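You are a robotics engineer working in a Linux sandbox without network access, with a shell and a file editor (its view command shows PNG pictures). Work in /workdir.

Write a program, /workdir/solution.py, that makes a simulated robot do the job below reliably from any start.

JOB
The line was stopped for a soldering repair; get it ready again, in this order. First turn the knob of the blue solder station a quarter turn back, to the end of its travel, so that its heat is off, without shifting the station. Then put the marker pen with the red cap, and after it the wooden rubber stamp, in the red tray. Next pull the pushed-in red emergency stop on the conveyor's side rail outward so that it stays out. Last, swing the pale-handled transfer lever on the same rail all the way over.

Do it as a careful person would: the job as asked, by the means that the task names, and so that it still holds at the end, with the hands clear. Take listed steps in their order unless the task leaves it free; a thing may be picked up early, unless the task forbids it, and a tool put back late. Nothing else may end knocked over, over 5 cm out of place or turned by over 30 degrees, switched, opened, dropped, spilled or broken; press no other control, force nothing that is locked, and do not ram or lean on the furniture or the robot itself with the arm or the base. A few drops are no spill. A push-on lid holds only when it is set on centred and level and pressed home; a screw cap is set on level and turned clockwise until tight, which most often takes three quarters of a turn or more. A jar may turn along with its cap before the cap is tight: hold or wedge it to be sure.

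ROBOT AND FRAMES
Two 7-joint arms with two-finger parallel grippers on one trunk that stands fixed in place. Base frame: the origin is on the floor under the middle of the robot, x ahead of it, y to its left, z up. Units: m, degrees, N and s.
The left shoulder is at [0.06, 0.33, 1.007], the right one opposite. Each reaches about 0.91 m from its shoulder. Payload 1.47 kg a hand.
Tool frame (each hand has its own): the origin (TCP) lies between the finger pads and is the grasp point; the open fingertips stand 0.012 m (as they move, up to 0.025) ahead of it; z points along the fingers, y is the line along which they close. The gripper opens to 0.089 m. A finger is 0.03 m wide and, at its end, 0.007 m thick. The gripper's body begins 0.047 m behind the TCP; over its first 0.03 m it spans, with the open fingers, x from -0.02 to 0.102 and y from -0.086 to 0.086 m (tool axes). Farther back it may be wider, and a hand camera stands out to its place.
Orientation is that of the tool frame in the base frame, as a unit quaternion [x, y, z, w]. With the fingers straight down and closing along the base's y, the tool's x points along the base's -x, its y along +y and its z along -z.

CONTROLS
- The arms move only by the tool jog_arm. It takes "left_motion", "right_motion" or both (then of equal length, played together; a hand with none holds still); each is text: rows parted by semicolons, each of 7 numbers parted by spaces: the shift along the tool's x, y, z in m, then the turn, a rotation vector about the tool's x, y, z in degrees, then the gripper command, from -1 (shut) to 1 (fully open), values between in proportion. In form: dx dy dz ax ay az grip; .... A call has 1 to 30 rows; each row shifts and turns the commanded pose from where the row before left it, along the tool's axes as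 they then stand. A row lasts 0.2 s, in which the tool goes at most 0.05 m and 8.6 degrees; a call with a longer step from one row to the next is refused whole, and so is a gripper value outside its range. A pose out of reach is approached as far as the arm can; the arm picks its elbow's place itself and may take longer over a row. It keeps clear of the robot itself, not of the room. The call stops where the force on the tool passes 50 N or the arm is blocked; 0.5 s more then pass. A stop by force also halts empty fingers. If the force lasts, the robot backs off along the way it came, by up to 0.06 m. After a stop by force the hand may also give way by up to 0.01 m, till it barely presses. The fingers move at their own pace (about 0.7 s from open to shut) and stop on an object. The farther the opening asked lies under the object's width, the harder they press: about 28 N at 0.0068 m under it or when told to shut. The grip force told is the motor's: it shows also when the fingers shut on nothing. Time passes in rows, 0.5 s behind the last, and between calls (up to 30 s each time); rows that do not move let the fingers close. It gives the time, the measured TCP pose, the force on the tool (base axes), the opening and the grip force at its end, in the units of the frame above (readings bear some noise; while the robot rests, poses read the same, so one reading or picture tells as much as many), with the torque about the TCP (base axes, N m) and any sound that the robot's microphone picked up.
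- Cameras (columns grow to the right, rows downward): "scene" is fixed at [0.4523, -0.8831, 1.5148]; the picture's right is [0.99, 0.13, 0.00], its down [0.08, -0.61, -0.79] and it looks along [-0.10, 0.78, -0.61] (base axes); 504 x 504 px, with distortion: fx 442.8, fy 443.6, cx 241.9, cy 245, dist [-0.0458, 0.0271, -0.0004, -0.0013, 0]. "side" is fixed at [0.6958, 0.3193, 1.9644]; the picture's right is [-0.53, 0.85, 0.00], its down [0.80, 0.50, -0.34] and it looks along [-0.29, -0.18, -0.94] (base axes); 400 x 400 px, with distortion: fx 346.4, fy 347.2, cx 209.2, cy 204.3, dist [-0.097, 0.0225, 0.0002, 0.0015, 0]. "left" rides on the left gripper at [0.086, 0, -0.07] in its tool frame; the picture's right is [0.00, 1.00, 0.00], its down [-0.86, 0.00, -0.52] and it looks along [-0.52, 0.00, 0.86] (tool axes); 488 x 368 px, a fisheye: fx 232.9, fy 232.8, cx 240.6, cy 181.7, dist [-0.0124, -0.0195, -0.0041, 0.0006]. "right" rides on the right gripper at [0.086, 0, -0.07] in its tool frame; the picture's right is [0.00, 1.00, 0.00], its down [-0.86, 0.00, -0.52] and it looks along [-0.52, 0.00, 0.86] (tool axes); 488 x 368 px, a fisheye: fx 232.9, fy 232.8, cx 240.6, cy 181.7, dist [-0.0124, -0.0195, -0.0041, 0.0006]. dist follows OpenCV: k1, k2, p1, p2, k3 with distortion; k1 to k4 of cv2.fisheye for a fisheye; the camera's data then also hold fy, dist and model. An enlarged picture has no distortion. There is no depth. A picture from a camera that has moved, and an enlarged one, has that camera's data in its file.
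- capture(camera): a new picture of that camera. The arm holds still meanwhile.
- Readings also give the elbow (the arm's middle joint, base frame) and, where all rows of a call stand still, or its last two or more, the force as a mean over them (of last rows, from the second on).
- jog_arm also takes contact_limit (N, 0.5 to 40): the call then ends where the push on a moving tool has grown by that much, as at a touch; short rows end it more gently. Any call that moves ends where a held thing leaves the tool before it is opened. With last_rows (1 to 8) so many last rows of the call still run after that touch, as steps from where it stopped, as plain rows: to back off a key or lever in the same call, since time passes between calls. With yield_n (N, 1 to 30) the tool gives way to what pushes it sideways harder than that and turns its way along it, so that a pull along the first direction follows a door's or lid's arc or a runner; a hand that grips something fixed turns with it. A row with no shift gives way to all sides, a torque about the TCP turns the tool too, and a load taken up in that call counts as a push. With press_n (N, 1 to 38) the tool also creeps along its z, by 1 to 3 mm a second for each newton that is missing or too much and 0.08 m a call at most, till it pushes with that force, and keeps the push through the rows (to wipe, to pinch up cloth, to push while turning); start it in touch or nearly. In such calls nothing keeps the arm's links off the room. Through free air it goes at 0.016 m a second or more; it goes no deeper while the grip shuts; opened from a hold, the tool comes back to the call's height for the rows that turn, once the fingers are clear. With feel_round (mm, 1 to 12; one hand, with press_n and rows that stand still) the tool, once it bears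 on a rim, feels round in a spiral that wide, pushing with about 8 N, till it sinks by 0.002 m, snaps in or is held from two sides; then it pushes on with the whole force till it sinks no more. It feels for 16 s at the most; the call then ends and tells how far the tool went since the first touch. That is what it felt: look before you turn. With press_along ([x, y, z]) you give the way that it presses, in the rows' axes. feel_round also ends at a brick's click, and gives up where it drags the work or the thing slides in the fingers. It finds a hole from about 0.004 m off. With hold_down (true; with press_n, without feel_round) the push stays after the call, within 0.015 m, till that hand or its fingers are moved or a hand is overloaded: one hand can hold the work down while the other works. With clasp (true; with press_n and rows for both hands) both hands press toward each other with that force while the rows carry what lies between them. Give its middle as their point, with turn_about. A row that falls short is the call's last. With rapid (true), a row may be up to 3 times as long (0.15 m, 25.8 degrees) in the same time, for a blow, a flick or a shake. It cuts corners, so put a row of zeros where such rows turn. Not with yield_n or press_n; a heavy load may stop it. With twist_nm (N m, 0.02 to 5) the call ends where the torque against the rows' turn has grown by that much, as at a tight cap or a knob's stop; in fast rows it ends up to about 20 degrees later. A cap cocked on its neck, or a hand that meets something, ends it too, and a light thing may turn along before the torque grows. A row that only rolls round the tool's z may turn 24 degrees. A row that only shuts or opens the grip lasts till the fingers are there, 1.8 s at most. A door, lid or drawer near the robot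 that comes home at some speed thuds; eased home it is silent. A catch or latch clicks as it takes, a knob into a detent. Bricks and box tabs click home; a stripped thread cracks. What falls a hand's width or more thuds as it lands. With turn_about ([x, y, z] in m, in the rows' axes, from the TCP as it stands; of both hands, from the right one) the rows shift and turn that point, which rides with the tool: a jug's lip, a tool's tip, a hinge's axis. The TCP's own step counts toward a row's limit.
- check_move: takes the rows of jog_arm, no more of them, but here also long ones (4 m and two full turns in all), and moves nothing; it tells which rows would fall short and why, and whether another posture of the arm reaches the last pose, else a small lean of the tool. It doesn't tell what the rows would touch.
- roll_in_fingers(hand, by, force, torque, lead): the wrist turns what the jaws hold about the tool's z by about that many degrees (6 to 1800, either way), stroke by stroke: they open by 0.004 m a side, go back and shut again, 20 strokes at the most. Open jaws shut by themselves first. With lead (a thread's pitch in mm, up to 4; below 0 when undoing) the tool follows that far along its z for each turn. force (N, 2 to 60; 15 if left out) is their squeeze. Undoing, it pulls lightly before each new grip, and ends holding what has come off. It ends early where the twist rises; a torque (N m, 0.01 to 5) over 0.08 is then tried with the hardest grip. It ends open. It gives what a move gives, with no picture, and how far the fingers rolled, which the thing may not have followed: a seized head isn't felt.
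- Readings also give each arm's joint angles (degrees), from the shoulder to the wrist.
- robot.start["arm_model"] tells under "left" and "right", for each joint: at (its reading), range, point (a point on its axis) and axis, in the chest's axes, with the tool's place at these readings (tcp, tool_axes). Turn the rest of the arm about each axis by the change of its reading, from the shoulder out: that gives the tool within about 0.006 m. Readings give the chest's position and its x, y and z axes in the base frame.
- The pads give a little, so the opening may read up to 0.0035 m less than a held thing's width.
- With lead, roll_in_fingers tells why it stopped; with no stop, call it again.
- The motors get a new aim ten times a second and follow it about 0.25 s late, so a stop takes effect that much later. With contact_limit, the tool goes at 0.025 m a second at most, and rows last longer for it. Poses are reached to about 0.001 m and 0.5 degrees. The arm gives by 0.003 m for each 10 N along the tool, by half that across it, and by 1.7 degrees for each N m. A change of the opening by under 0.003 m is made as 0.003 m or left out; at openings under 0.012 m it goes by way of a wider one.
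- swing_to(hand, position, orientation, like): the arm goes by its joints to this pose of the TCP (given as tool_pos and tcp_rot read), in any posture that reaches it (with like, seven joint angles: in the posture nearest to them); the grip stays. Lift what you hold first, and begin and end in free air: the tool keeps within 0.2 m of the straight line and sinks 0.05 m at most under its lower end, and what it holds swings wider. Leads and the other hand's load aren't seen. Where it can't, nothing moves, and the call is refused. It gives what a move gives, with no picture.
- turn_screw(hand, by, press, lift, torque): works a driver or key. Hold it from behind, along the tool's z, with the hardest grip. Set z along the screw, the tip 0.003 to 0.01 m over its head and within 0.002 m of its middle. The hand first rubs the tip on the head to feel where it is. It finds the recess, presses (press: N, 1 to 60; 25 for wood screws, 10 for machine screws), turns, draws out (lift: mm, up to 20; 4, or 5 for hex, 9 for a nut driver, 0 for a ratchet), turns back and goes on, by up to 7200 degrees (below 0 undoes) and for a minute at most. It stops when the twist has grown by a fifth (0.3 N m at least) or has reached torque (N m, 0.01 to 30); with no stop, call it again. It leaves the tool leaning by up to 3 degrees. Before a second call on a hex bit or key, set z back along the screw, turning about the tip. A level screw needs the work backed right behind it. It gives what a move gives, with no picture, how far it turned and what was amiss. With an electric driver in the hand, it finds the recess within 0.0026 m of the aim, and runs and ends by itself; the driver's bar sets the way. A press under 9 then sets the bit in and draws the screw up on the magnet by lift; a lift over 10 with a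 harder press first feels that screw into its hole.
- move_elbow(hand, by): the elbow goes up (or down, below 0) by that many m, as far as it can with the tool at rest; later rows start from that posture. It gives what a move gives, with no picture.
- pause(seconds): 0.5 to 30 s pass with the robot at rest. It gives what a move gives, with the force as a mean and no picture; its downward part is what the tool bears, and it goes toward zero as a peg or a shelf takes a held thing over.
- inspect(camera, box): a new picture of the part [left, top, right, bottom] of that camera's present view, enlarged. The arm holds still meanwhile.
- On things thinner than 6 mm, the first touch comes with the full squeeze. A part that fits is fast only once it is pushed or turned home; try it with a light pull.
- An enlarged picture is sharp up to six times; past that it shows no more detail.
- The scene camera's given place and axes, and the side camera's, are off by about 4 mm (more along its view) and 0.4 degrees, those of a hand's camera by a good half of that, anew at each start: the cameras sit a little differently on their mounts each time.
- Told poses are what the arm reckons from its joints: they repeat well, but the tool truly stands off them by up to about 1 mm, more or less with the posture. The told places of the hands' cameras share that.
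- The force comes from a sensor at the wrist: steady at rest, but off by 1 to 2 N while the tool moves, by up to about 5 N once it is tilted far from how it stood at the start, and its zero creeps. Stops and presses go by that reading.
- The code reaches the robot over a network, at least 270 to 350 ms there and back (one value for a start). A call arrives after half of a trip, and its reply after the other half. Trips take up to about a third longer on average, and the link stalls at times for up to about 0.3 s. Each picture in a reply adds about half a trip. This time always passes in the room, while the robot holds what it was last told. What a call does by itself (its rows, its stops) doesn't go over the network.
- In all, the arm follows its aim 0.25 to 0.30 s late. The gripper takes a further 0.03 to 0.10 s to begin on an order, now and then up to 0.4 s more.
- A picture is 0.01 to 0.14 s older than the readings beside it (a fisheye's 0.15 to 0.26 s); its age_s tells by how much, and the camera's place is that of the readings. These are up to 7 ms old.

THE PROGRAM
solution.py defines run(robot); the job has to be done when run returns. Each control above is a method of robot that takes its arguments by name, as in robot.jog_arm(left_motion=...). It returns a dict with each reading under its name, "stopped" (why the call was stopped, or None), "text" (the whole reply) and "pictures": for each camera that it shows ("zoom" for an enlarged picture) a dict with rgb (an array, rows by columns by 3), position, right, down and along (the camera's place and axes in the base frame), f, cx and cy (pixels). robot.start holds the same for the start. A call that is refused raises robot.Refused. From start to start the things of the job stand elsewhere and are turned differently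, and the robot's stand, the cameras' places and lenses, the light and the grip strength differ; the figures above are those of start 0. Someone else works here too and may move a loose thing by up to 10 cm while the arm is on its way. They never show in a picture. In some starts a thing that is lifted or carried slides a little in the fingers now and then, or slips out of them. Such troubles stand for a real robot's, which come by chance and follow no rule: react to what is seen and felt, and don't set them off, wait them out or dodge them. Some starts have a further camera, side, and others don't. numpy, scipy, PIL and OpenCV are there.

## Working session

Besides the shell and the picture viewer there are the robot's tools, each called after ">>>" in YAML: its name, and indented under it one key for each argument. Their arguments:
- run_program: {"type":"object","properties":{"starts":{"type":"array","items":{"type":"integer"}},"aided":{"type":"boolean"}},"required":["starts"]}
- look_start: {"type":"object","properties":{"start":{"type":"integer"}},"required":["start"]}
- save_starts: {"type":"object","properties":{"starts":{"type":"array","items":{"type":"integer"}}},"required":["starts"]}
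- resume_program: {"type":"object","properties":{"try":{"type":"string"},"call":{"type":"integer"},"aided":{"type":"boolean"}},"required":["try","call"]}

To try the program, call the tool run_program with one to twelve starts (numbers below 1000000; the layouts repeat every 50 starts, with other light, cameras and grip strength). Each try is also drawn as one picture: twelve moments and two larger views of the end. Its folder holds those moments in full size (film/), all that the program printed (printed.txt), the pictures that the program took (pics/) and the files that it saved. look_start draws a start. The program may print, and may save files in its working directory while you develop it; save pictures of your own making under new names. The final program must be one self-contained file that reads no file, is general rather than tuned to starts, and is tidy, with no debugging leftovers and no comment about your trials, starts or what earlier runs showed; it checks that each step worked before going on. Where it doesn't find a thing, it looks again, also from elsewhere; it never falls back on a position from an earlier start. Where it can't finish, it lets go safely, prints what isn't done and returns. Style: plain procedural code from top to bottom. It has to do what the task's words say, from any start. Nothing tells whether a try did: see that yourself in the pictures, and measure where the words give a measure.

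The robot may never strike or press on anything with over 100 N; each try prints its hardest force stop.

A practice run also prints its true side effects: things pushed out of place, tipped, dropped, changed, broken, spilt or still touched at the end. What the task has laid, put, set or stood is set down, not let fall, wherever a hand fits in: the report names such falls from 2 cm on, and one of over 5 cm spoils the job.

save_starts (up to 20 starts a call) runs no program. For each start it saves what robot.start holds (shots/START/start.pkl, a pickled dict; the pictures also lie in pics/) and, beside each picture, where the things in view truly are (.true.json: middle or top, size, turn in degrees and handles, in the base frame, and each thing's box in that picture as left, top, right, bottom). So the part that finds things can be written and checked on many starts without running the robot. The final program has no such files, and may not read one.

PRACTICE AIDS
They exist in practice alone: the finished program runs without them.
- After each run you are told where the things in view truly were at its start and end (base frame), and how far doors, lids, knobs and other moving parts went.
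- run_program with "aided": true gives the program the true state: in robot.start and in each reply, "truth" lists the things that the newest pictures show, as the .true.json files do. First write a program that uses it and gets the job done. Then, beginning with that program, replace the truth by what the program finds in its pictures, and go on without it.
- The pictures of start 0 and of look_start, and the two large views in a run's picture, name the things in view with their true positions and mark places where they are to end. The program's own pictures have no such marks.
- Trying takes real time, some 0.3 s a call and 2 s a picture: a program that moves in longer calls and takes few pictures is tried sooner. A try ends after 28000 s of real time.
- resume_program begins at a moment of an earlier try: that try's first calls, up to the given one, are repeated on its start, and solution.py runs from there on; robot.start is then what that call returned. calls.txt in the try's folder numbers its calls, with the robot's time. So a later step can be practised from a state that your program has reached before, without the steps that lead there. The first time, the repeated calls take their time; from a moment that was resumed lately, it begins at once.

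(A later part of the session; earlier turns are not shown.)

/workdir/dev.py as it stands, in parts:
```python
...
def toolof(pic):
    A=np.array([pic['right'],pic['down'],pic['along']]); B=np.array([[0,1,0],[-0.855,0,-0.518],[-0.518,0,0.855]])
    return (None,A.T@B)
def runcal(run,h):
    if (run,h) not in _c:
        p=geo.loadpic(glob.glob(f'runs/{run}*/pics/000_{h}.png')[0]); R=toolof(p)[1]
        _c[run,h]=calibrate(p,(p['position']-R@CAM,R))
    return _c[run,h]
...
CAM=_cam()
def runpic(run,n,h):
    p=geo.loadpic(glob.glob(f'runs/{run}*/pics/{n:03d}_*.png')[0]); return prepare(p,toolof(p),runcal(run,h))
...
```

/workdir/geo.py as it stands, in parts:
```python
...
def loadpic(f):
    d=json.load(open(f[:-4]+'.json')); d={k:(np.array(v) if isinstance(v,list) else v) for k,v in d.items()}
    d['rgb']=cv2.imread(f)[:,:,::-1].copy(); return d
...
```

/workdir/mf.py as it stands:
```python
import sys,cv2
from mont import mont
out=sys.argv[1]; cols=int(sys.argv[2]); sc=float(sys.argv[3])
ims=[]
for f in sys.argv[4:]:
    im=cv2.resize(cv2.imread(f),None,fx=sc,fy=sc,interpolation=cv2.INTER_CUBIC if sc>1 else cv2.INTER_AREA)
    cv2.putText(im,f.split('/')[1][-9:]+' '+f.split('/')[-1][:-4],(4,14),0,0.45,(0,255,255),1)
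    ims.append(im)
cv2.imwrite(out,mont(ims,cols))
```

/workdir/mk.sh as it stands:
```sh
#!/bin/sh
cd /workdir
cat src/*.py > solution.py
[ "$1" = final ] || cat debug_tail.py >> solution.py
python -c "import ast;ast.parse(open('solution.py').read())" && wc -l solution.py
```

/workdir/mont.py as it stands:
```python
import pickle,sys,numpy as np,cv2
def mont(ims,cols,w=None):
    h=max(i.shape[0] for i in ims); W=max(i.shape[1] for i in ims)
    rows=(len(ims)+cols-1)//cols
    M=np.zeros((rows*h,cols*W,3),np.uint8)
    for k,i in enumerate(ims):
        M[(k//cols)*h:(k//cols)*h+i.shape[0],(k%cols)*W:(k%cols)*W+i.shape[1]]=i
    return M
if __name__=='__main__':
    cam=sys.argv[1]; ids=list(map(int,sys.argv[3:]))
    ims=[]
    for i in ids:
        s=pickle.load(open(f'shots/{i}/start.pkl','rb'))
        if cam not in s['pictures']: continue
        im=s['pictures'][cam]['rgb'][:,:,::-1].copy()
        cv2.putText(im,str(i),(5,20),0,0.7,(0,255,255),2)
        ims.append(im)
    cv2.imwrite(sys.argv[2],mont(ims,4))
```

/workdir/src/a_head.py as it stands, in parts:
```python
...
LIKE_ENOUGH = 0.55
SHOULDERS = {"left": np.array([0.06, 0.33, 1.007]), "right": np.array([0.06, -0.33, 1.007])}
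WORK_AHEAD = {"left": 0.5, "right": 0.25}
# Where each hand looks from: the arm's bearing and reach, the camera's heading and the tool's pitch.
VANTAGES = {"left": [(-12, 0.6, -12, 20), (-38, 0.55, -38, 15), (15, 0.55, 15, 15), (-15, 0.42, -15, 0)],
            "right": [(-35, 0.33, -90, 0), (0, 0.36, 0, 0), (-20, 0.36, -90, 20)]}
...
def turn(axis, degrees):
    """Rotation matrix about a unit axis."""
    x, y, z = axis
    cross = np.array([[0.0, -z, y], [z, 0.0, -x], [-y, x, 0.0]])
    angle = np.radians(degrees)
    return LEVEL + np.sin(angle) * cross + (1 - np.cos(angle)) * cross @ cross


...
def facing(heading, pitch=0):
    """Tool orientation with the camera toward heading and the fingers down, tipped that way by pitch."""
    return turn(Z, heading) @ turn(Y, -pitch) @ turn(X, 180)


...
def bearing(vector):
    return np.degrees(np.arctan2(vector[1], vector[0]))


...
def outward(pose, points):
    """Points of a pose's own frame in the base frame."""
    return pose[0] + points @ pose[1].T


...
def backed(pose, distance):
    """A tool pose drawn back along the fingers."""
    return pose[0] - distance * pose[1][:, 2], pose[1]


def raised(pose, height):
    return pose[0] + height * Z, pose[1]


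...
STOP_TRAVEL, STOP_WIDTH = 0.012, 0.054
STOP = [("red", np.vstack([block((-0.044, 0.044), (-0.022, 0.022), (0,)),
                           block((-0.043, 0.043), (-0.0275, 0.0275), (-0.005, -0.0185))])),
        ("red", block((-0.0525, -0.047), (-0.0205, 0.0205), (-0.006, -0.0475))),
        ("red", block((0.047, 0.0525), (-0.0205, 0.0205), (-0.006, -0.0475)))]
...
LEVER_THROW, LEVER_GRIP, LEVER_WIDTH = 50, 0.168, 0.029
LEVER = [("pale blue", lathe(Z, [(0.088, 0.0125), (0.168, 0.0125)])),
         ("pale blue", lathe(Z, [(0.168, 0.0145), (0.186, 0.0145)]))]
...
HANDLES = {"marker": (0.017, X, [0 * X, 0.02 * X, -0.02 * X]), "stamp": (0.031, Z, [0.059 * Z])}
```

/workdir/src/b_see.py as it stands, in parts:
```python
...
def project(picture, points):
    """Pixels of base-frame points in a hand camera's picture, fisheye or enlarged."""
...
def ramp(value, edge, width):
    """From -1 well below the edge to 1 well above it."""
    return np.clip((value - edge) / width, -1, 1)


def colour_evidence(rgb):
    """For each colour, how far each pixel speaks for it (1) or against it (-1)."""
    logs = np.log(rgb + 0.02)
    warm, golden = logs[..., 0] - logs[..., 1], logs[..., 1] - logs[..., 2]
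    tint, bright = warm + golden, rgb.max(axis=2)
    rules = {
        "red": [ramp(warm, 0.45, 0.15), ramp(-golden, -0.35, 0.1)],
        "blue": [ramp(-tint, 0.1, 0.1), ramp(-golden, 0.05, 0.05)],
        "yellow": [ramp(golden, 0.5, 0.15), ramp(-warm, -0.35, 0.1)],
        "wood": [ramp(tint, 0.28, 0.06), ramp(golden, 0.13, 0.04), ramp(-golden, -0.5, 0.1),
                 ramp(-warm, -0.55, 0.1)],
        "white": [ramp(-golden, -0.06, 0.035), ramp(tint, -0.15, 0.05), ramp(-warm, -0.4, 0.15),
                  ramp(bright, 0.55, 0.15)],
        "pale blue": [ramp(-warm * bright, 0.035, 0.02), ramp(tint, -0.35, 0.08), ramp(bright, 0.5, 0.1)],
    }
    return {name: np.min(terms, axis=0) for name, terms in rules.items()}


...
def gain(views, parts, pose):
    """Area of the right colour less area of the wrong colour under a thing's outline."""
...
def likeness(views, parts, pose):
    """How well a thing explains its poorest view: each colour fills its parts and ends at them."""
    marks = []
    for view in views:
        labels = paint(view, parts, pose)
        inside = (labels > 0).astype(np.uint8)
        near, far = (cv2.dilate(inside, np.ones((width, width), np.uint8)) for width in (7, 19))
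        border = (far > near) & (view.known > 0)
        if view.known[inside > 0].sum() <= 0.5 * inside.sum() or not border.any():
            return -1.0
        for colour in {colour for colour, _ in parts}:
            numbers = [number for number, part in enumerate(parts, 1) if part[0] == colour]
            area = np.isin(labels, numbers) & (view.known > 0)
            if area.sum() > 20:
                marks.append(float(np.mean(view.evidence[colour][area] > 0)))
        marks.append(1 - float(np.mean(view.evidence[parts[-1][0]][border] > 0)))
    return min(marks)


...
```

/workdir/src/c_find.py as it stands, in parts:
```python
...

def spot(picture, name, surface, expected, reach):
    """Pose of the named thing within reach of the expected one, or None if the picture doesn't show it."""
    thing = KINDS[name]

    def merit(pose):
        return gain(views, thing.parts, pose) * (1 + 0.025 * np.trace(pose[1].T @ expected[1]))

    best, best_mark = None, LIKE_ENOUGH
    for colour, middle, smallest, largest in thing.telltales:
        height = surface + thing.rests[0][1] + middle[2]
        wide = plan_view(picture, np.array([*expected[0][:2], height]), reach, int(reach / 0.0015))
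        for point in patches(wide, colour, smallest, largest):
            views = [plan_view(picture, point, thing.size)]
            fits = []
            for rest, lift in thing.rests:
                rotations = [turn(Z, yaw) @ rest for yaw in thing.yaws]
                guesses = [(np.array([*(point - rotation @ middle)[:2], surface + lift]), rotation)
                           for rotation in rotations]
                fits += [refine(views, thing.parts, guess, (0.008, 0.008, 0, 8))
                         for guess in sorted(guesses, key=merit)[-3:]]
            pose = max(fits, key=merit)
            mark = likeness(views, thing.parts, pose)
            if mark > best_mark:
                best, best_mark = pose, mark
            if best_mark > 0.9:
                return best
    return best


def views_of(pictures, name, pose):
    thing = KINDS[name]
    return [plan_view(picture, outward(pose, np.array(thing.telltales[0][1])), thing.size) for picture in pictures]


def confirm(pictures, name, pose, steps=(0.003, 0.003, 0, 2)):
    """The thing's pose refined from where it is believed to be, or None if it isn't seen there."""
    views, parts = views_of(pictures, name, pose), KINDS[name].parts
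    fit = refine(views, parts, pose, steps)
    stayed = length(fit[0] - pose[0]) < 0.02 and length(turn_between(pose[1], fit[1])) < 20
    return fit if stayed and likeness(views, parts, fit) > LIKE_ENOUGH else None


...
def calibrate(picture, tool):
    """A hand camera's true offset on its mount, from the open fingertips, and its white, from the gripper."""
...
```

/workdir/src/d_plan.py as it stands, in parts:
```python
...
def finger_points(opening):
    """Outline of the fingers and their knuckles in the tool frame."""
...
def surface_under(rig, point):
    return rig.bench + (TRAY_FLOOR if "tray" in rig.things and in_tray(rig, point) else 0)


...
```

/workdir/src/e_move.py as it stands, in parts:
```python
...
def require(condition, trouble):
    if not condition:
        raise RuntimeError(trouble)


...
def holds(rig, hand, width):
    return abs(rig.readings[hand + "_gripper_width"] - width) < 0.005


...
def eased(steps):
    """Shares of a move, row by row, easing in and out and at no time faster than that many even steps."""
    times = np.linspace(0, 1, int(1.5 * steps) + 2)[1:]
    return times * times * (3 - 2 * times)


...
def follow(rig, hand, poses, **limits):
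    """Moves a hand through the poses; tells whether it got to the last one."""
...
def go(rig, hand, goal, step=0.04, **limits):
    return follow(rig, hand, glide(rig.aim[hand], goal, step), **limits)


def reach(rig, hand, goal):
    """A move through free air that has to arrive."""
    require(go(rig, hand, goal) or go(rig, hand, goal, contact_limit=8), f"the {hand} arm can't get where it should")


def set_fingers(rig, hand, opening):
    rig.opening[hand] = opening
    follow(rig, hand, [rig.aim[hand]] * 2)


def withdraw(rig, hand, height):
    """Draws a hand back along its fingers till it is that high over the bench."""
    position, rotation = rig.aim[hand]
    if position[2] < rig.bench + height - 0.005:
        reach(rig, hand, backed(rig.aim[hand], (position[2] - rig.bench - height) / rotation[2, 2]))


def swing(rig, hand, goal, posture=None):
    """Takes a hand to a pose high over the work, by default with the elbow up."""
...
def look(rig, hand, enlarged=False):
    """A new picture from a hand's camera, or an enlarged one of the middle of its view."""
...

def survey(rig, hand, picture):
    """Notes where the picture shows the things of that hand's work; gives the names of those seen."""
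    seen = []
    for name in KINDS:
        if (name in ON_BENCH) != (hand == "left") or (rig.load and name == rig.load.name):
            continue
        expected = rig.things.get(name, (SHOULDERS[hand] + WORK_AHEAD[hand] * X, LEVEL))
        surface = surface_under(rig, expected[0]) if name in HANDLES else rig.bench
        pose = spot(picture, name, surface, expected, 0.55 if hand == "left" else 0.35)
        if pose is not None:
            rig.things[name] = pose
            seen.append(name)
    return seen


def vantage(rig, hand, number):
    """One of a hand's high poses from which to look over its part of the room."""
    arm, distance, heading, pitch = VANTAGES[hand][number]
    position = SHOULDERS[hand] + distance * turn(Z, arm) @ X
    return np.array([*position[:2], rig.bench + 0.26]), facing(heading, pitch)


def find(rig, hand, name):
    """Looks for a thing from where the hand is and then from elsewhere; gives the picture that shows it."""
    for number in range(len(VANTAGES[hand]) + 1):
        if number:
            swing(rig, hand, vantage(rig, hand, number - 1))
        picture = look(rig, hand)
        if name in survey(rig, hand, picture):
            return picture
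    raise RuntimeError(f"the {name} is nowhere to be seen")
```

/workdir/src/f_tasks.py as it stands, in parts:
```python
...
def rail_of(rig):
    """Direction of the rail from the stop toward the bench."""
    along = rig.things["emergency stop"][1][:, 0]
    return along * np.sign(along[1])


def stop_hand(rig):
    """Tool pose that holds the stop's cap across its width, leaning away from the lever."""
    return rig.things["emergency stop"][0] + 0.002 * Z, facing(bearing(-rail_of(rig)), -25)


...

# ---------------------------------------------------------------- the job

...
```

View /workdir/v/a.png

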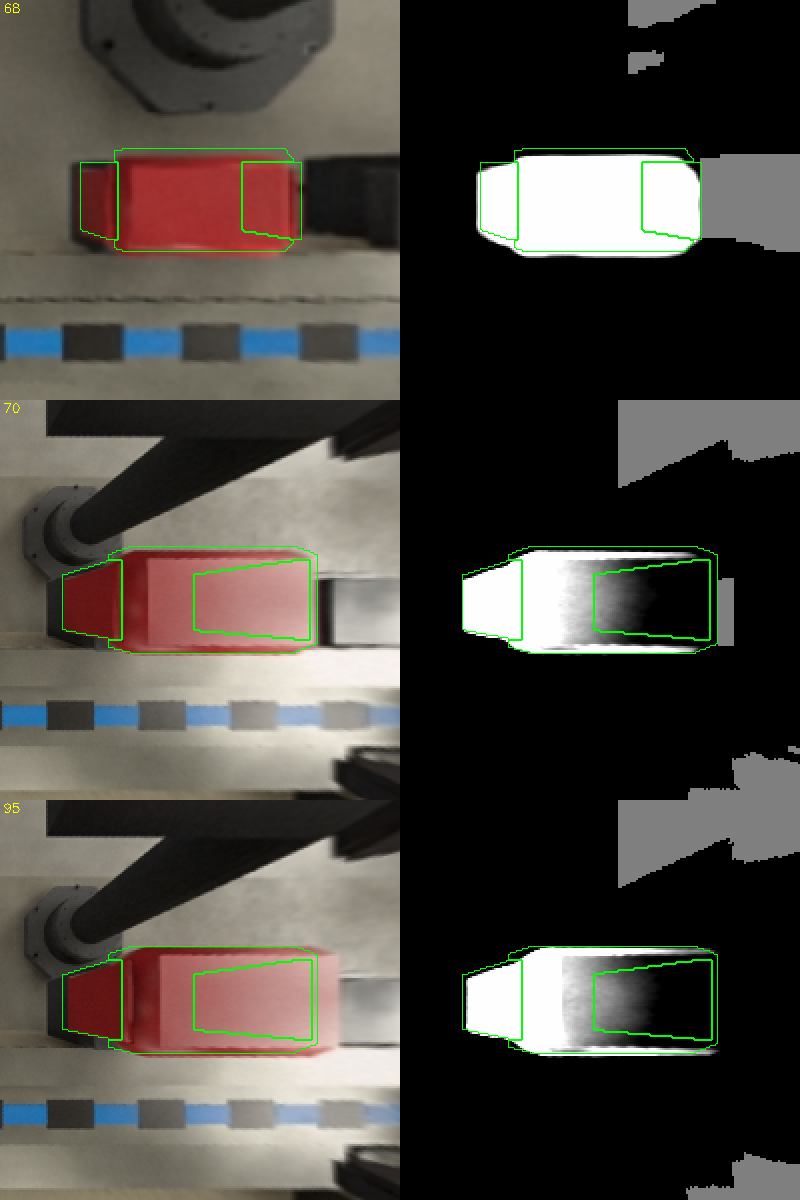

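```bash
cd /workdir && python - <<'E'
import re
s=open('src/b_see.py').read()
s=s.replace('''"red": [ramp(warm, 0.45, 0.15), ramp(-golden, -0.35, 0.1)],''','''"red": [np.maximum(ramp(warm, 0.45, 0.15), ramp((warm - golden) * bright, 0.22, 0.08)),
                ramp(-golden, -0.35, 0.1)],''')
open('src/b_see.py','w').write(s)
E
cat > s2.py <<'E'
from dev import *
pose=(np.array([0.35,-0.43,0.785]),turn(Z,90))
print('cal start',runcal('006_start0','right').offset*1000)
p=geo.loadpic('runs/006_start0/pics/068_right.png'); R=toolof(p)[1]
c2=calibrate(p,(p['position']-R@CAM,R)); print('cal 68',c2.offset*1000)
far=runpic('006_start0',68,'right')
for n in (70,79,85,95,101,109):
    p=runpic('006_start0',n,'right')
    f=confirm([far,p],'emergency stop',(np.array([0.3531,-0.4312,0.7835]),turn(Z,90)),(0.003,0.003,0.004,2))
    if n==70: f0=f
    z=confirm([p],'emergency stop',f0,(0,0,0.004,0))
    x=confirm([p],'emergency stop',f0,(0.003,0.003,0.004,2))
    print(n,f[0],likeness(views_of([far,p],'emergency stop',f),STOP,f),z[0],likeness(views_of([p],'emergency stop',z),STOP,z),x[0])
ims=[]
for n,run in ((0,'006_start0'),(68,'006_start0')):
    p=geo.loadpic(f'runs/{run}/pics/{n:03d}_right.png'); R=toolof(p)[1]; T=(p['position']-R@CAM,R); c=calibrate(p,T)
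    im=cv2.resize(p['rgb'][:,:,::-1],None,fx=3,fy=3,interpolation=cv2.INTER_CUBIC)
    for side in (-1,1):
        corners = np.array([[0.015, 0.0524, -0.0044], [0.015, 0.0524, 0.0116], [0.015, 0.0448, 0.0116],[-0.015, 0.0448, 0.0116], [-0.015, 0.0448, -0.0164]]) * [1, side, 1]
        px=(np.stack(project(p,outward(T,corners-c.offset)),-1)+0.5)*3
        cv2.polylines(im,[np.round(px).astype(np.int32)],False,(0,255,0),1)
    ims.append(im[550:1050,200:1250])
cv2.imwrite('v/a.png',mont(ims,1))
E
python s2.py
```

```text
cal start [-0.375 -0.625  3.125]
cal 68 [-0.625 -0.625  3.375]
70 [ 0.3524 -0.4291  0.7835] 0.9759125440059292 [ 0.3524 -0.4291  0.784 ] 0.9757097791798107 [ 0.3518 -0.4288  0.784 ]
79 [ 0.3524 -0.4291  0.7835] 0.9759125440059292 [ 0.3524 -0.4291  0.784 ] 0.9747594257769364 [ 0.3518 -0.4261  0.7825]
85 [ 0.3524 -0.429   0.7835] 0.9751667902149741 [ 0.3524 -0.4291  0.7837] 0.9749448471478096 [ 0.3516 -0.4278  0.7835]
95 [ 0.3524 -0.4278  0.788 ] 0.9628854206318995 [ 0.3524 -0.4291  0.7893] 0.9655493482309124 [ 0.3516 -0.4267  0.7875]
101 [ 0.3524 -0.429   0.7885] 0.9633200983172623 [ 0.3524 -0.4291  0.789 ] 0.9790675547098002 [ 0.3522 -0.4274  0.7885]
109 [ 0.3518 -0.429   0.7885] 0.9563161875945537 [ 0.3524 -0.4291  0.7897] 0.9745122718691 [ 0.352  -0.4258  0.7885]
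```

View /workdir/v/a.png

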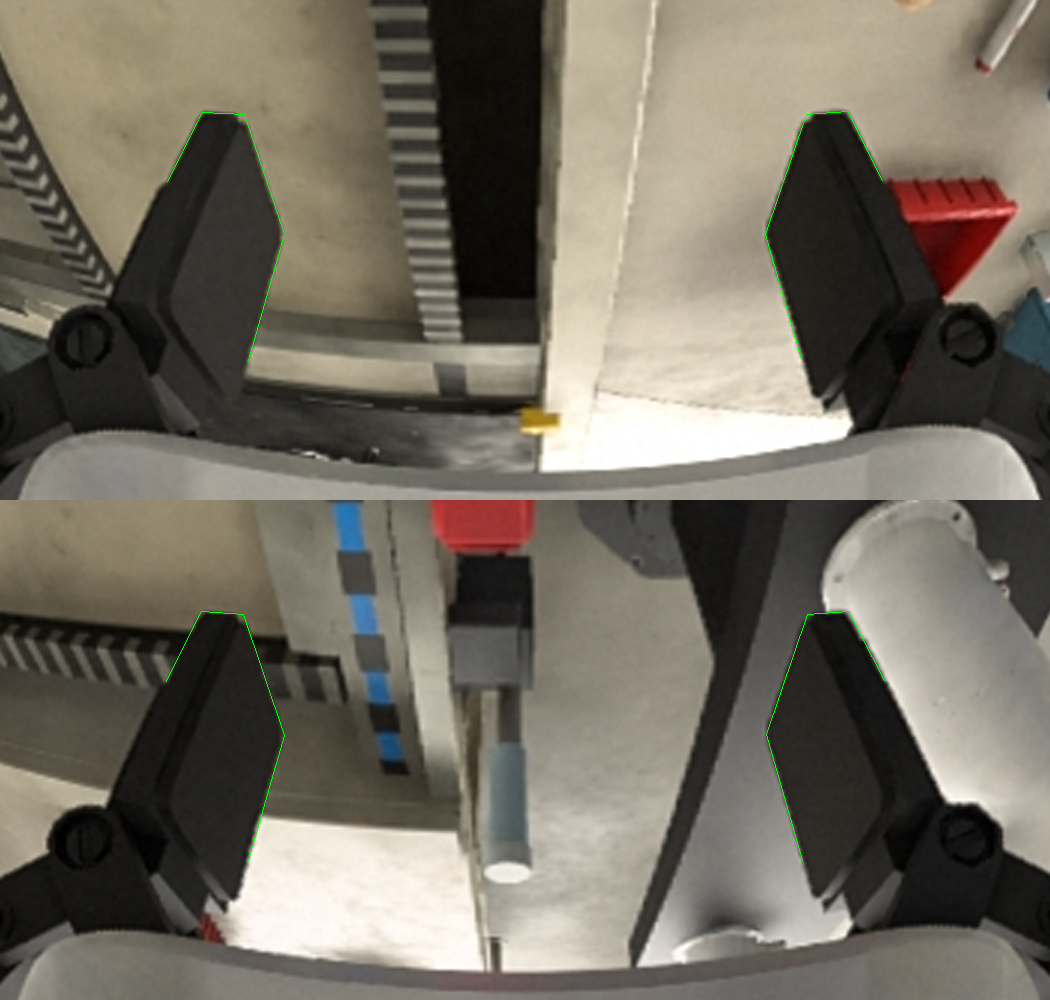

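```bash
cd /workdir && cut -c1-210 runs/006_start4/printed.txt | sed -n '1,75p'; ls runs/006_start4/pics/*.png | head -20 | tr '\n' ' '
```

```text
 TRUTH knob=[[0.38, 0.578, 0.793], 90.0] pen=[[0.364, 0.096, 0.774], 153.0, 0] tray=[[0.679, 0.22, 0.79], -29.0, 0] stamp=[[0.574, 0.063, 0.803], -104.0, 0] stop=[[0.25, -0.38, 0.774], 0.012] lever=[[0.238, -0.
       spot solder station [0.3909 0.5781 0.765 ] yaw 0.0 err [1.9 0.1] like 0.84
       spot tray [0.6798 0.2182 0.765 ] yaw 151.0 err [ 0.8 -1.8] like 0.99
       spot marker [0.3641 0.0943 0.774 ] yaw 152.5 err [ 0.1 -1.7] like 0.80
       spot stamp [0.5749 0.0611 0.765 ] yaw 82.0 err [ 0.9 -1.9] like 0.81
       spot emergency stop [ 0.2497 -0.3805  0.785 ] yaw 90.0 err [-0.3 -0.5] like 0.98
       spot lever None
  1 t  5.7 r swing r1 swing p[0.3298, -0.5193, 1.0247] F[0.0, 0.2, 0.1] w0.0888 J[-36, -29, 0, 135, 0, 74, 55]
  2 t 11.7 l swing r1 swing<study_knob<switch_heat_off p[0.3221, 0.5778, 0.9713] F[-0.6, 0.2, 0.2] w0.0888 J[72, 46, -133, 143, 49, 73, 94] TRUTH tray=[[0.679, 0.22, 0.769], -29.0] fan=[[0.52, 0.92, 0.843], 110
  3 capture look<find<study_knob
       spot solder station [0.3917 0.5759 0.765 ] yaw 0.0 err [ 2.7 -2.1] like 0.86
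       spot tray [0.6802 0.2151 0.765 ] yaw 150.0 err [ 1.2 -4.9] like 0.99
       spot marker [0.3635 0.0947 0.774 ] yaw 152.0 err [-0.5 -1.3] like 0.76
       spot stamp None
  4 t 14.8 l jog_a r5 reach<knob_view<study_knob p[0.3539, 0.5988, 0.8508] F[-0.1, -0.4, 0.6] w0.0888 J[49, -14, -102, 136, 16, 50, 120]
  5 inspect look<knob_view<study_knob
  6 t 18.0 l jog_a r9 reach<knob_view<study_knob p[0.3535, 0.5525, 0.8504] F[-0.6, 0.4, 0.1] w0.0888 J[-44, -18, 3, 166, -40, 8, 175]
  7 inspect look<knob_view<study_knob
       fit_knob [0.3895 0.5778 0.7936] yaw 0.0 err [ 0.5 -0.2]
       pointer_angle 90.55978533786897
       pointer_angle 88.95121941651713
  8 t 19.9 l jog_a r1 reach<turn_knob<switch_heat_off p[0.3538, 0.5568, 0.8416] F[-0.6, 0.2, -0.1] w0.0363 J[-59, -16, 18, 166, -41, 3, 176]
  9 t 23.0 l jog_a r10 turn_knob<switch_heat_off p[0.3643, 0.5722, 0.8065] F[-0.7, 0.0, -0.1] w0.0363 J[-120, -13, 78, 164, -36, -9, 175]
 10 t 25.0 l jog_a r2 set_fingers<turn_knob<switch_heat_off p[0.3644, 0.572, 0.8065] F[-0.5, 0.0, -0.2] w0.0252 J[-119, -13, 78, 164, -36, -9, 175] TRUTH knob=[[0.38, 0.578, 0.793], 90.1]
 11 t 28.3 l jog_a r12 turn_knob<switch_heat_off p[0.364, 0.5828, 0.8064] F[0.2, -2.5, 1.2] w0.0252 J[-62, 9, 11, 136, 33, 48, 106] TRUTH knob=[[0.38, 0.577, 0.793], 44.4]
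 12 t 29.8 l jog_a r2 set_fingers<turn_knob<switch_heat_off p[0.364, 0.5831, 0.8064] F[-0.2, -0.2, 0.2] w0.0357 J[-62, 9, 11, 137, 33, 48, 106] TRUTH knob=[[0.38, 0.577, 0.793], 44.3]
 13 t 33.1 l jog_a r12 turn_knob<switch_heat_off p[0.3643, 0.5725, 0.8066] F[-0.8, 0.5, 0.1] w0.0357 J[-118, -13, 78, 164, -28, -9, 169]
 14 t 35.2 l jog_a r2 set_fingers<turn_knob<switch_heat_off p[0.3643, 0.572, 0.8064] F[-0.7, -0.1, 0.0] w0.0252 J[-118, -13, 78, 164, -28, -9, 169] TRUTH knob=[[0.38, 0.578, 0.793], 43.9]
 15 t 38.5 l jog_a r12 turn_knob<switch_heat_off p[0.3643, 0.5823, 0.8065] F[-4.5, -3.2, 1.5] w0.0252 J[-60, 9, 9, 137, 34, 48, 106] TRUTH knob=[[0.38, 0.577, 0.793], -0.0] station=[[0.462, 0.529, 0.833], -90.0
 16 t 40.5 l jog_a r2 set_fingers<turn_knob<switch_heat_off p[0.3643, 0.5823, 0.8064] F[-0.3, -0.4, 0.3] w0.0359 J[-60, 9, 9, 137, 34, 48, 106]
 17 t 41.8 l jog_a r2 reach<switch_heat_off p[0.3513, 0.6015, 0.8516] F[0.1, -0.6, -0.1] w0.0359 J[-62, 4, 7, 134, 30, 57, 108]
 18 inspect look<switch_heat_off
       fit_knob [0.3871 0.5771 0.7945] yaw 0.0 err [-0.9  0.1]
       pointer_angle -0.45050354759108624
Done: turn the heat off
 19 t 44.3 l jog_a r5 reach<withdraw<swing p[0.3183, 0.6518, 0.9667] F[-0.3, -0.3, 0.0] w0.0888 J[-65, -1, 1, 119, 24, 77, 110]
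 20 t 47.8 l swing r1 swing<put_marker_in_tray p[0.647, 0.2049, 1.0255] F[-0.4, -0.2, 0.1] w0.0888 J[10, 9, 2, 103, 0, 48, 0] TRUTH tray=[[0.679, 0.22, 0.79], -29.0, 0]
 21 capture look<put_marker_in_tray
       spot solder station None
       spot tray [0.6793 0.2204 0.7656] yaw 151.0 err [0.3 0.4] like 0.99
       spot marker [ 0.2881 -0.2547  0.7746] yaw -103.0 err [ -75.9 -350.7] like 0.92
       spot stamp [0.5758 0.0629 0.7656] yaw 75.5 err [ 1.8 -0.1] like 0.93
       plan tilt 0 twist -38 at [0.6742 0.2093 0.7961] in tray [-0.001   0.0122  0.0305]
 22 t 55.7 l jog_a r28 travel<pick<put_in_tray p[0.2884, -0.255, 0.9219] F[-0.1, -0.2, 0.2] w0.0407 J[48, 36, 29, 78, -18, 70, -24] TRUTH tray=[[0.679, 0.22, 0.769], -29.0]
 23 capture look<find<pick
       spot solder station None
       spot tray None
       spot marker None
       spot stamp None
 24 t 58.3 l jog_a r2 reach<withdraw<swing p[0.288, -0.2547, 0.9654] F[0.1, 0.0, 0.4] w0.0407 J[49, 35, 30, 73, -17, 76, -25]
 25 t 61.0 l swing r1 swing<find<pick p[0.6471, 0.2042, 1.0259] F[-0.4, 0.0, 0.2] w0.0407 J[12, 9, 1, 103, 0, 48, 0] TRUTH tray=[[0.679, 0.22, 0.79], -29.0, 0]
 26 capture look<find<pick
       spot solder station None
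       spot tray [0.6798 0.2202 0.7656] yaw 151.0 err [0.8 0.2] like 0.99
       spot marker [ 0.2896 -0.2547  0.7746] yaw -103.0 err [ -74.4 -350.7] like 0.95
       spot stamp [0.5763 0.0629 0.7656] yaw 76.0 err [ 2.3 -0.1] like 0.94
       plan tilt 0 twist -38 at [0.6748 0.209  0.7961] in tray [-0.001   0.0122  0.0305]
 27 t 69.0 l jog_a r30 travel<pick<put_in_tray p[0.2893, -0.2555, 0.8421] F[-0.4, -0.1, -0.4] w0.0407 J[49, 41, 26, 84, -20, 60, -23] TRUTH tray=[[0.679, 0.22, 0.769], -29.0]
 28 capture look<pick<put_in_tray
       confirm marker None like 0.01
 29 t 71.9 l jog_a r3 reach<withdraw<let_go p[0.2893, -0.2548, 0.9157] F[-0.2, -0.1, -0.1] w0.0407 J[49, 37, 28, 78, -17, 69, -25]
 30 capture look<find<put_in_tray
       spot solder station None
       spot tray None
       spot marker None
       spot stamp None
 31 t 74.3 l jog_a r2 reach<withdraw<swing p[0.2886, -0.2547, 0.9656] F[-0.4, 0.3, -0.5] w0.0407 J[50, 35, 28, 72, -16, 77, -26]
 32 t 76.1 l swing r1 swing<find<put_in_tray p[0.6466, 0.2054, 1.0258] F[-0.5, 0.1, 0.5] w0.0407 J[12, 9, 0, 103, 0, 48, 0] TRUTH tray=[[0.679, 0.22, 0.79], -29.0, 0]
 33 capture look<find<put_in_tray
       spot solder station None
       spot tray [0.6795 0.2193 0.7656] yaw 151.0 err [ 0.5 -0.7] like 0.98
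       spot marker [ 0.286  -0.2561  0.7746] yaw -101.5 err [ -78.  -352.1] like 0.91
       spot stamp [0.5756 0.0619 0.7656] yaw 77.0 err [ 1.6 -1.1] like 0.93
       plan tilt 0 twist -38 at [0.6744 0.2081 0.7961] in tray [-0.001   0.0122  0.0305]
 34 t 83.7 l jog_a r28 travel<pick<put_in_tray p[0.2865, -0.256, 0.9225] F[-0.2, 0.0, 0.2] w0.0407 J[50, 36, 28, 78, -17, 70, -23] TRUTH tray=[[0.679, 0.22, 0.769], -29.0]
runs/006_start4/pics/000_left.png runs/006_start4/pics/000_right.png runs/006_start4/pics/000_scene.png runs/006_start4/pics/000_side.png runs/006_start4/pics/005_left.png runs/006_start4/pics/007_zoom.png runs/006_start4/pics/010_zoom.png runs/006_start4/pics/024_zoom.png runs/006_start4/pics/028_left.png runs/006_start4/pics/031_left.png runs/006_start4/pics/035_left.png runs/006_start4/pics/038_left.png runs/006_start4/pics/040_left.png runs/006_start4/pics/044_left.png runs/006_start4/pics/047_left.png runs/006_start4/pics/050_left.png runs/006_start4/pics/053_left.png runs/006_start4/pics/055_left.png runs/006_start4/pics/059_left.png runs/006_start4/pics/062_left.png 
```

```bash
cd /workdir && python mf.py v/a.png 2 1.5 runs/006_start4/pics/028_left.png runs/006_start4/pics/000_left.png runs/006_start4/pics/005_left.png runs/006_start4/pics/000_scene.png
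```

```text
(no output)
```

View /workdir/v/a.png

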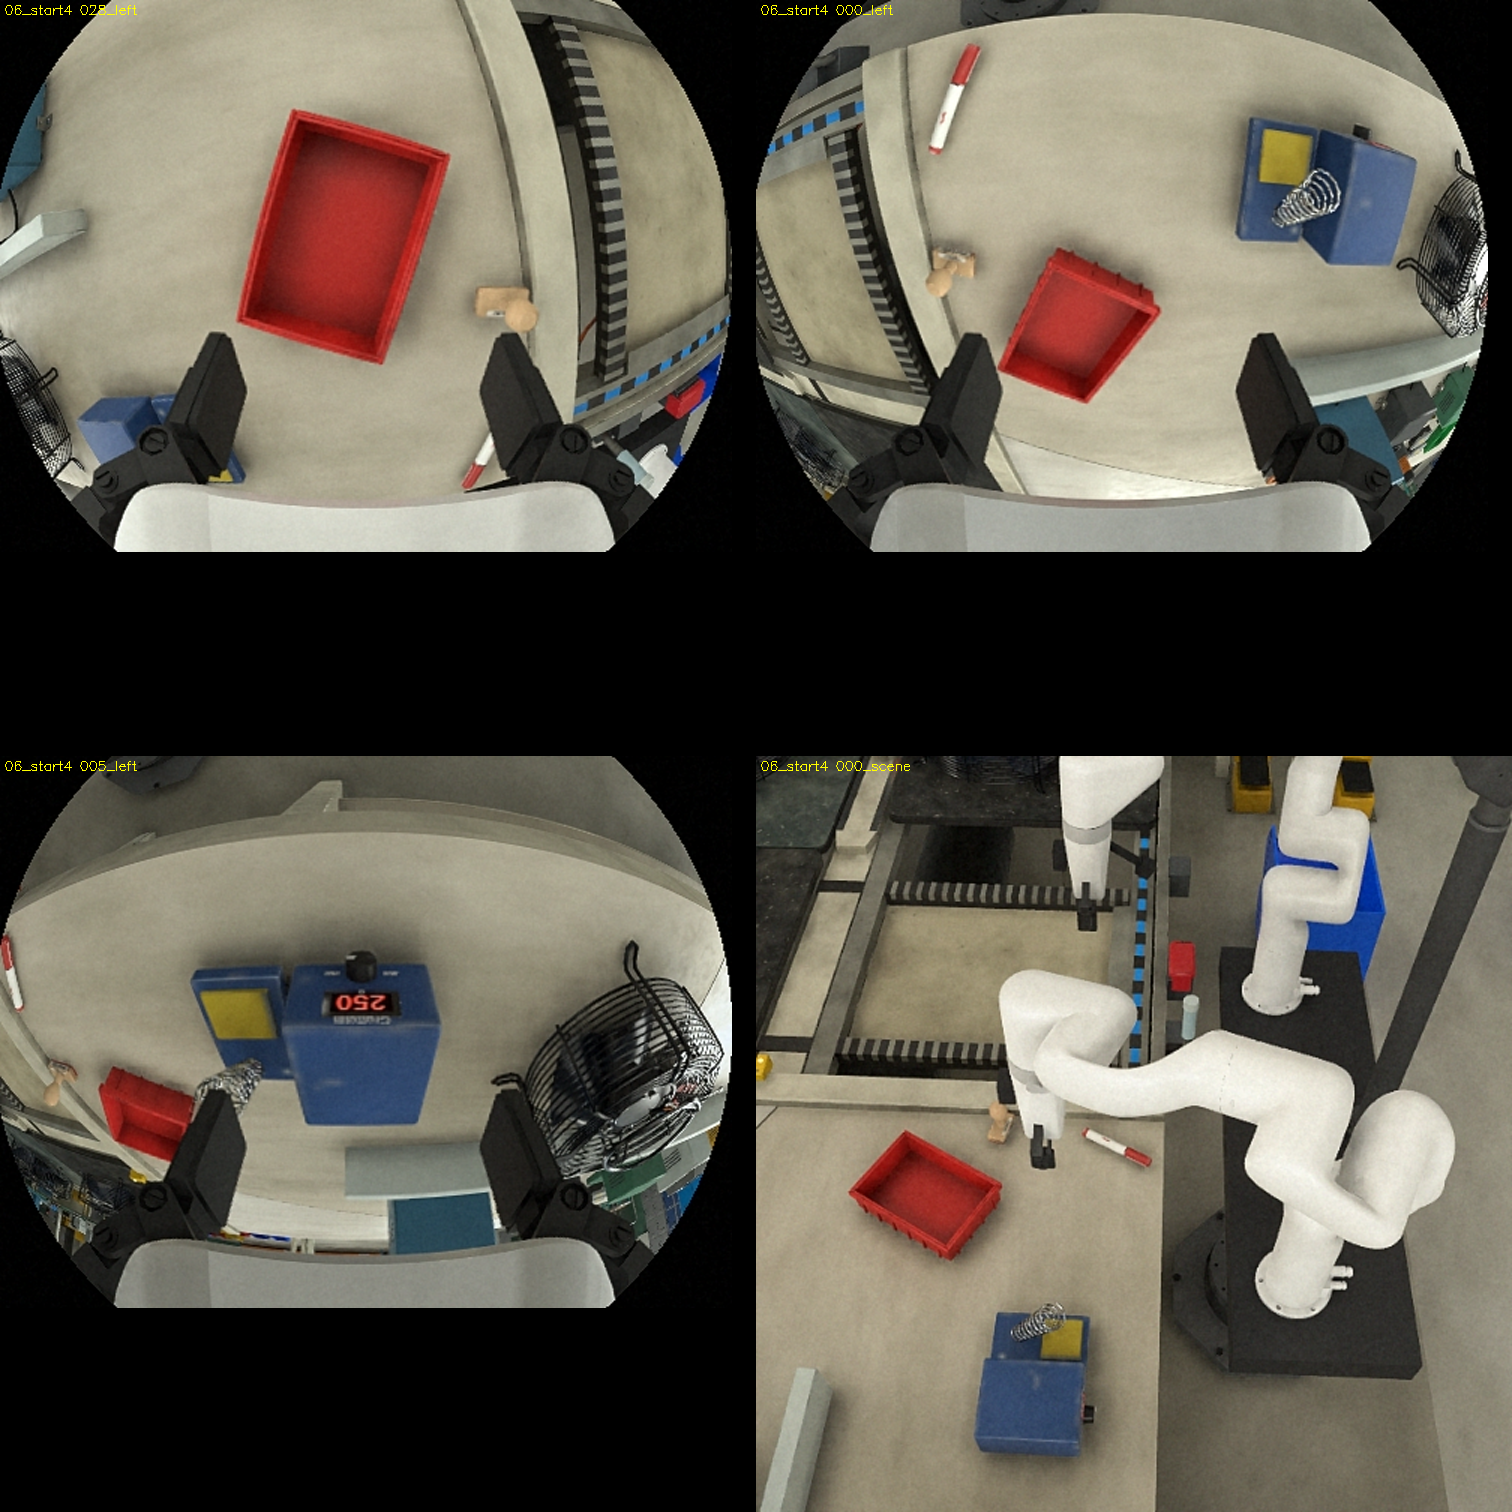

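```bash
cd /workdir && python - <<'E'
def sub(f,a,b):
    s=open(f).read(); assert s.count(a)==1,(f,a,s.count(a)); open(f,'w').write(s.replace(a,b))
sub('src/b_see.py','''            area = np.isin(labels, numbers) & (view.known > 0)
            if area.sum() > 20:
                marks.append(float(np.mean(view.evidence[colour][area] > 0)))
''','''            area = np.isin(labels, numbers)
            shown = view.evidence[colour][area & (view.known > 0)]
            marks.append(float(np.mean(shown > 0)) if len(shown) > 0.3 * area.sum() else 0.0)
''')
sub('src/a_head.py','''WORK_AHEAD = {"left": 0.5, "right": 0.25}
''','''# The middle and half-width of the square in which each hand looks for its work.
FIELDS = {"left": (np.array([0.56, 0.33, 0]), 0.47), "right": (np.array([0.31, -0.33, 0]), 0.35)}
''')
sub('src/a_head.py','[(-12, 0.6, -12, 20), (-38, 0.55, -38, 15), (15, 0.55, 15, 15), (-15, 0.42, -15, 0)]','[(-15, 0.48, -15, 30), (-40, 0.5, -40, 15), (15, 0.55, 15, 15), (-15, 0.42, -15, 0),\n                     (-10, 0.68, -10, 25)]')
sub('src/e_move.py','''def survey(rig, hand, picture):
    """Notes where the picture shows the things of that hand's work; gives the names of those seen."""
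''','''def survey(rig, hand, picture, lost=None):
    """Notes where the picture shows the things of that hand's work; gives the names of those seen.
    A thing is sought near where it was; only if it is new or lost, also in the hand's whole field."""
    middle, half_width = FIELDS[hand]
''')
sub('src/e_move.py','''        expected = rig.things.get(name, (SHOULDERS[hand] + WORK_AHEAD[hand] * X, LEVEL))
        surface = surface_under(rig, expected[0]) if name in HANDLES else rig.bench
        pose = spot(picture, name, surface, expected, 0.55 if hand == "left" else 0.35)
        if pose is not None:
''','''        pose = spot(picture, name, rig, rig.things[name], 0.22) if name in rig.things else None
        if pose is None and (name == lost or name not in rig.things):
            pose = spot(picture, name, rig, (middle, LEVEL), half_width)
        if pose is not None:
''')
sub('src/e_move.py','if name in survey(rig, hand, picture):','if name in survey(rig, hand, picture, name if number else None):')
sub('src/c_find.py','def spot(picture, name, surface, expected, reach):','def spot(picture, name, rig, expected, reach):')
sub('src/c_find.py','height = surface + thing.rests[0][1] + middle[2]','height = rig.bench + thing.rests[0][1] + middle[2]')
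sub('src/c_find.py','''            fits = []
''','''            surface = surface_under(rig, point) if name in HANDLES else rig.bench
            fits = []
''')
s=open('src/f_tasks.py').read()
a=s.index('def stop_hand(rig):'); b=s.index('# ---------------------------------------------------------------- the job')
s=s[:a]+'''def measure(rig, name, standoff):
    """Fixes a control's place by a far view and one from its standoff, where the hand stays; gives that view."""
    for number in range(len(VANTAGES["right"])):
        swing(rig, "right", vantage(rig, "right", number))
        far = find(rig, "right", name)
        reach(rig, "right", standoff(rig))
        near = look(rig, "right")
        pose = confirm([far, near], name, rig.things[name], (0.003, 0.003, 0.004, 2))
        if pose is not None:
            rig.things[name] = pose
            return near
    raise RuntimeError(f"the {name} can't be made out")


def stop_hand(rig, depth):
    """Tool pose, leaning away from the lever, with the fingertips that deep under the top of the stop's cap."""
    rotation = facing(bearing(-rail_of(rig)), -25)
    lowest = (finger_points(STOP_WIDTH) @ rotation[2]).min()
    return rig.things["emergency stop"][0] - (depth + lowest) * Z, rotation


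def stop_standoff(rig):
    return backed(stop_hand(rig, 0.015), 0.06)


def stop_height(rig, picture):
    pose = confirm([picture], "emergency stop", rig.things["emergency stop"], (0, 0, 0.004, 0))
    require(pose, "the emergency stop can't be made out")
    return pose[0][2]


def pull_stop(rig):
    rig.opening["right"] = STOP_WIDTH + 0.021
    pushed_in, out = stop_height(rig, measure(rig, "emergency stop", stop_standoff)), 0.0
    standoff = rig.aim["right"]
    for depth in (0.015, 0.012, 0.018, 0.009):
        tool = stop_hand(rig, depth - out)
        reach(rig, "right", backed(tool, 0.04))
        if go(rig, "right", tool, 0.006, contact_limit=4):
            set_fingers(rig, "right", 0)
            if holds(rig, "right", STOP_WIDTH):
                go(rig, "right", raised(rig.aim["right"], STOP_TRAVEL + 0.003 - out), 0.003, contact_limit=15)
            set_fingers(rig, "right", STOP_WIDTH + 0.021)
        reach(rig, "right", standoff)
        out = stop_height(rig, look(rig, "right")) - pushed_in
        if out > STOP_TRAVEL - 0.002:
            return
    raise RuntimeError("the stop doesn't stay out")


def lever_at(rig, angle):
    """Pose of the lever when it is swung by an angle along the rail, away from the stop."""
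    return rig.things["lever"][0], turn(np.cross(Z, rail_of(rig)), angle)


def lever_hand(rig, angle):
    """Tool pose that holds the end of the lever; the hand leans over with it, though not as far."""
    return outward(lever_at(rig, angle), LEVER_GRIP * Z), facing(bearing(-rail_of(rig)), 0.7 * angle)


def lever_standoff(rig):
    return backed(lever_hand(rig, 0), 0.09)


def lever_angle(rig, picture):
    """How far over the picture shows the lever."""
    views = views_of([picture], "lever", lever_at(rig, LEVER_THROW / 2))
    angle = max(range(-4, LEVER_THROW + 8), key=lambda angle: gain(views, LEVER, lever_at(rig, angle)))
    require(likeness(views, LEVER, lever_at(rig, angle)) > LIKE_ENOUGH, "the lever can't be made out")
    return angle


def swing_lever(rig):
    rig.opening["right"], angle = LEVER_WIDTH + 0.03, 0
    measure(rig, "lever", lever_standoff)
    for _ in range(3):
        reach(rig, "right", backed(lever_hand(rig, angle), 0.045))
        if go(rig, "right", lever_hand(rig, angle), 0.006, contact_limit=4):
            set_fingers(rig, "right", 0)
            if holds(rig, "right", LEVER_WIDTH):
                rest = LEVER_THROW - angle
                follow(rig, "right", [lever_hand(rig, angle + share * rest) for share in eased(abs(rest) / 4)])
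            set_fingers(rig, "right", LEVER_WIDTH + 0.03)
        withdraw(rig, "right", 0.17)
        angle = lever_angle(rig, look(rig, "right"))
        if angle > LEVER_THROW - 4:
            withdraw(rig, "right", 0.22)
            return
        reach(rig, "right", backed(lever_hand(rig, angle), 0.09))
    raise RuntimeError("the lever doesn't stay over")


'''+s[b:]
open('src/f_tasks.py','w').write(s)
E
cat c2.py
```

```text
from dev import *
ims=[]
for i in range(20):
    T=geo.truth(i); line='%2d'%i
    for name,K in KINDS.items():
        h='right' if name in('emergency stop','lever') else 'left'
        pic=startpic(i,h); t0=time.time()
        pose=spot(pic,name,0.765,(SHOULDERS[h]+WORK_AHEAD[h]*X,LEVEL),0.55 if h=='left' else 0.35)
        dt=time.time()-t0; tp=truepose(T,name); parts=K.parts
        v=plan_view(pic,tp[0]+tp[1]@K.telltales[0][1],K.size)
        if pose is None: line+=' | %s NONE (%.2f)     '%(name[:4],likeness([v],parts,tp)); ims.append(showview(v,parts,tp,pic,1,f'{i} {name}'))
        else:
            e=turn_between(tp[1],pose[1]); yaw=e[2] if name in('marker','solder station') else wrap(2*e[2])/2
            line+=' | %s %4.0f %4.0f %4.0f%s %.2f %.1fs'%(name[:4],*((pose[0]-tp[0])[:2]*1000),yaw if name!='lever' else 0,' ' if pose[1][2,2]>0.9 else 'L',likeness([v],parts,pose),dt)
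            if length((pose[0]-tp[0])[:2])>0.015 or pose[1][2,2]<0.9: ims.append(showview(v,parts,pose,pic,1,f'{i} {name} wrong'))
    print(line)
cv2.imwrite('v/a.png',mont(ims[:28],4))
```

```bash
cd /workdir && sed -i "s/pose=spot(pic,name,0.765,(SHOULDERS\[h\]+WORK_AHEAD\[h\]\*X,LEVEL),0.55 if h=='left' else 0.35)/pose=spot(pic,name,SimpleNamespace(bench=0.765,things={}),(FIELDS[h][0],LEVEL),FIELDS[h][1])/" c2.py && python c2.py && ./mk.sh
```

```text
 0 | sold   -1    1    0  0.87 0.1s | tray   -2    0    0  0.99 0.0s | mark   -1   -1    1  0.68 0.3s | stam   -2   -1    1  0.93 0.1s | emer    1   -3   -0  0.99 0.0s | leve    1   -1    0  0.98 0.0s
 1 | sold    2    4    0  0.85 0.0s | tray   -2    0   -1  0.98 0.0s | mark   -0    1   -1  0.88 0.2s | stam   -0   -1   -4  0.82 0.1s | emer    1    0    0  0.99 0.0s | leve    0   -0    0  0.98 0.0s
 2 | sold   -0   -3    0  0.82 0.1s | tray    1   -2    0  0.99 0.0s | mark   -1   -2   -0  0.92 0.1s | stam    0   -2   -2  0.90 0.1s | emer   -1   -3    0  0.99 0.0s | leve   -0   -1    0  0.91 0.0s
 3 | sold    1   -3    1  0.88 0.1s | tray    1   -2    1  0.99 0.0s | mark    0   -3    0  0.91 0.1s | stam   -2   -3    0  0.90 0.1s | emer   -0    0    0  0.99 0.0s | leve   -0    1    0  0.92 0.0s
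 4 | sold    2    0    0  0.87 0.1s | tray    3   -3    0  0.99 0.0s | mark   -0   -1   -1  0.92 0.1s | stam    2   -3    6  0.80 0.1s | emer   -1   -2    0  0.99 0.0s | leve NONE (-1.00)     
 5 | sold   -1    2    0  0.87 0.1s | tray    0   -0    0  0.99 0.0s | mark   -1    2   -1  0.89 0.2s | stam   -1    2    2  0.92 0.1s | emer   -1   -2   -2  0.98 0.0s | leve NONE (-1.00)     
 6 | sold    0    0    0  0.83 0.1s | tray   -2   -1    0  0.99 0.0s | mark   -1   -1   -0  0.89 0.0s | stam   -1    0    6  0.85 0.1s | emer    2    1    0  0.99 0.0s | leve    2    1    0  0.97 0.0s
 7 | sold    3    0   -1  0.84 0.1s | tray    3   -2    0  0.99 0.0s | mark    1    1   -1  0.86 0.2s | stam   -1   -1   -2  0.90 0.1s | emer   -1    2    0  0.99 0.0s | leve    0    2    0  0.99 0.0s
 8 | sold    0    1    0  0.87 0.1s | tray    1    1    0  0.99 0.0s | mark   -1   -1    0  0.91 0.0s | stam   -1   -0  -12  0.76 0.1s | emer    1    0   -2  0.99 0.0s | leve NONE (-1.00)     
 9 | sold    1   -1    0  0.86 0.1s | tray   -1   -2    0  0.98 0.0s | mark   -0   -1   -1  0.89 0.1s | stam   -2   -2    0  0.94 0.1s | emer   -1   -2    0  1.00 0.0s | leve   -0   -0    0  0.96 0.0s
10 | sold   -1    3    0  0.84 0.0s | tray   -1    0   -0  0.99 0.0s | mark   -2   -1    1  0.92 0.0s | stam   -3    0  -16  0.77 0.1s | emer   -2   -2    0  1.00 0.0s | leve   -1   -1    0  0.91 0.0s
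11 | sold    2   -1    0  0.86 0.0s | tray    2   -2    0  0.99 0.0s | mark    0   -1   -1  0.90 0.1s | stam   -0   -1   -1  0.91 0.1s | emer    0    1    0  0.99 0.0s | leve    0    1    0  0.94 0.0s
12 | sold    0    2   -0  0.86 0.1s | tray   -3   -1   -1  0.96 0.0s | mark   -2   -1   -1  0.91 0.1s | stam   -4    1   -1  0.88 0.1s | emer   -2   -3    0  1.00 0.0s | leve NONE (-1.00)     
13 | sold   -2   -1    0  0.62 0.1s | tray   -2    3    0  0.99 0.0s | mark   -1    3   -0  0.93 0.0s | stam   -2    1    4  0.91 0.1s | emer    0    2    1  0.99 0.0s | leve NONE (-1.00)     
14 | sold    0   -2    0  0.84 0.1s | tray   -2   -2    0  0.96 0.0s | mark   -1   -2   -0  0.91 0.0s | stam   -2   -1   -7  0.76 0.1s | emer   -0   -1    0  1.00 0.0s | leve   -0   -0    0  1.00 0.0s
15 | sold    0    2    0  0.84 0.1s | tray   -0    1   -0  0.96 0.0s | mark    0    1   -0  0.91 0.1s | stam    1    1    7  0.79 0.2s | emer    1   -2    1  0.99 0.0s | leve   -0   -1    0  0.97 0.0s
16 | sold    1    3    0  0.85 0.1s | tray   -2    1    0  0.99 0.0s | mark   -3    3   -1  0.89 0.1s | stam   -5   -0    0  0.87 0.1s | emer   -2    0    0  0.99 0.0s | leve   -1    1    0  0.98 0.0s
17 | sold    3    3    0  0.87 0.1s | tray    3    1   -1  0.99 0.0s | mark    1    1   -1  0.86 0.3s | stam   -1    0    2  0.94 0.1s | emer   -1   -3    0  0.99 0.0s | leve   -1    0    0  0.92 0.0s
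18 | sold   -0   -1    0  0.86 0.1s | tray    1   -1   -0  0.99 0.0s | mark   -2   -1   -0  0.93 0.1s | stam   -3   -1    0  0.91 0.1s | emer   -0    0    0  0.93 0.0s | leve NONE (-1.00)     
19 | sold   -2   -3    0  0.83 0.1s | tray   -5   -4    0  0.98 0.0s | mark   -4   -3    0  0.89 0.1s | stam   -3   -5   -5  0.85 0.1s | emer   -2   -0    0  0.99 0.0s | leve   -1    1    0  0.96 0.0s
1142 solution.py
```

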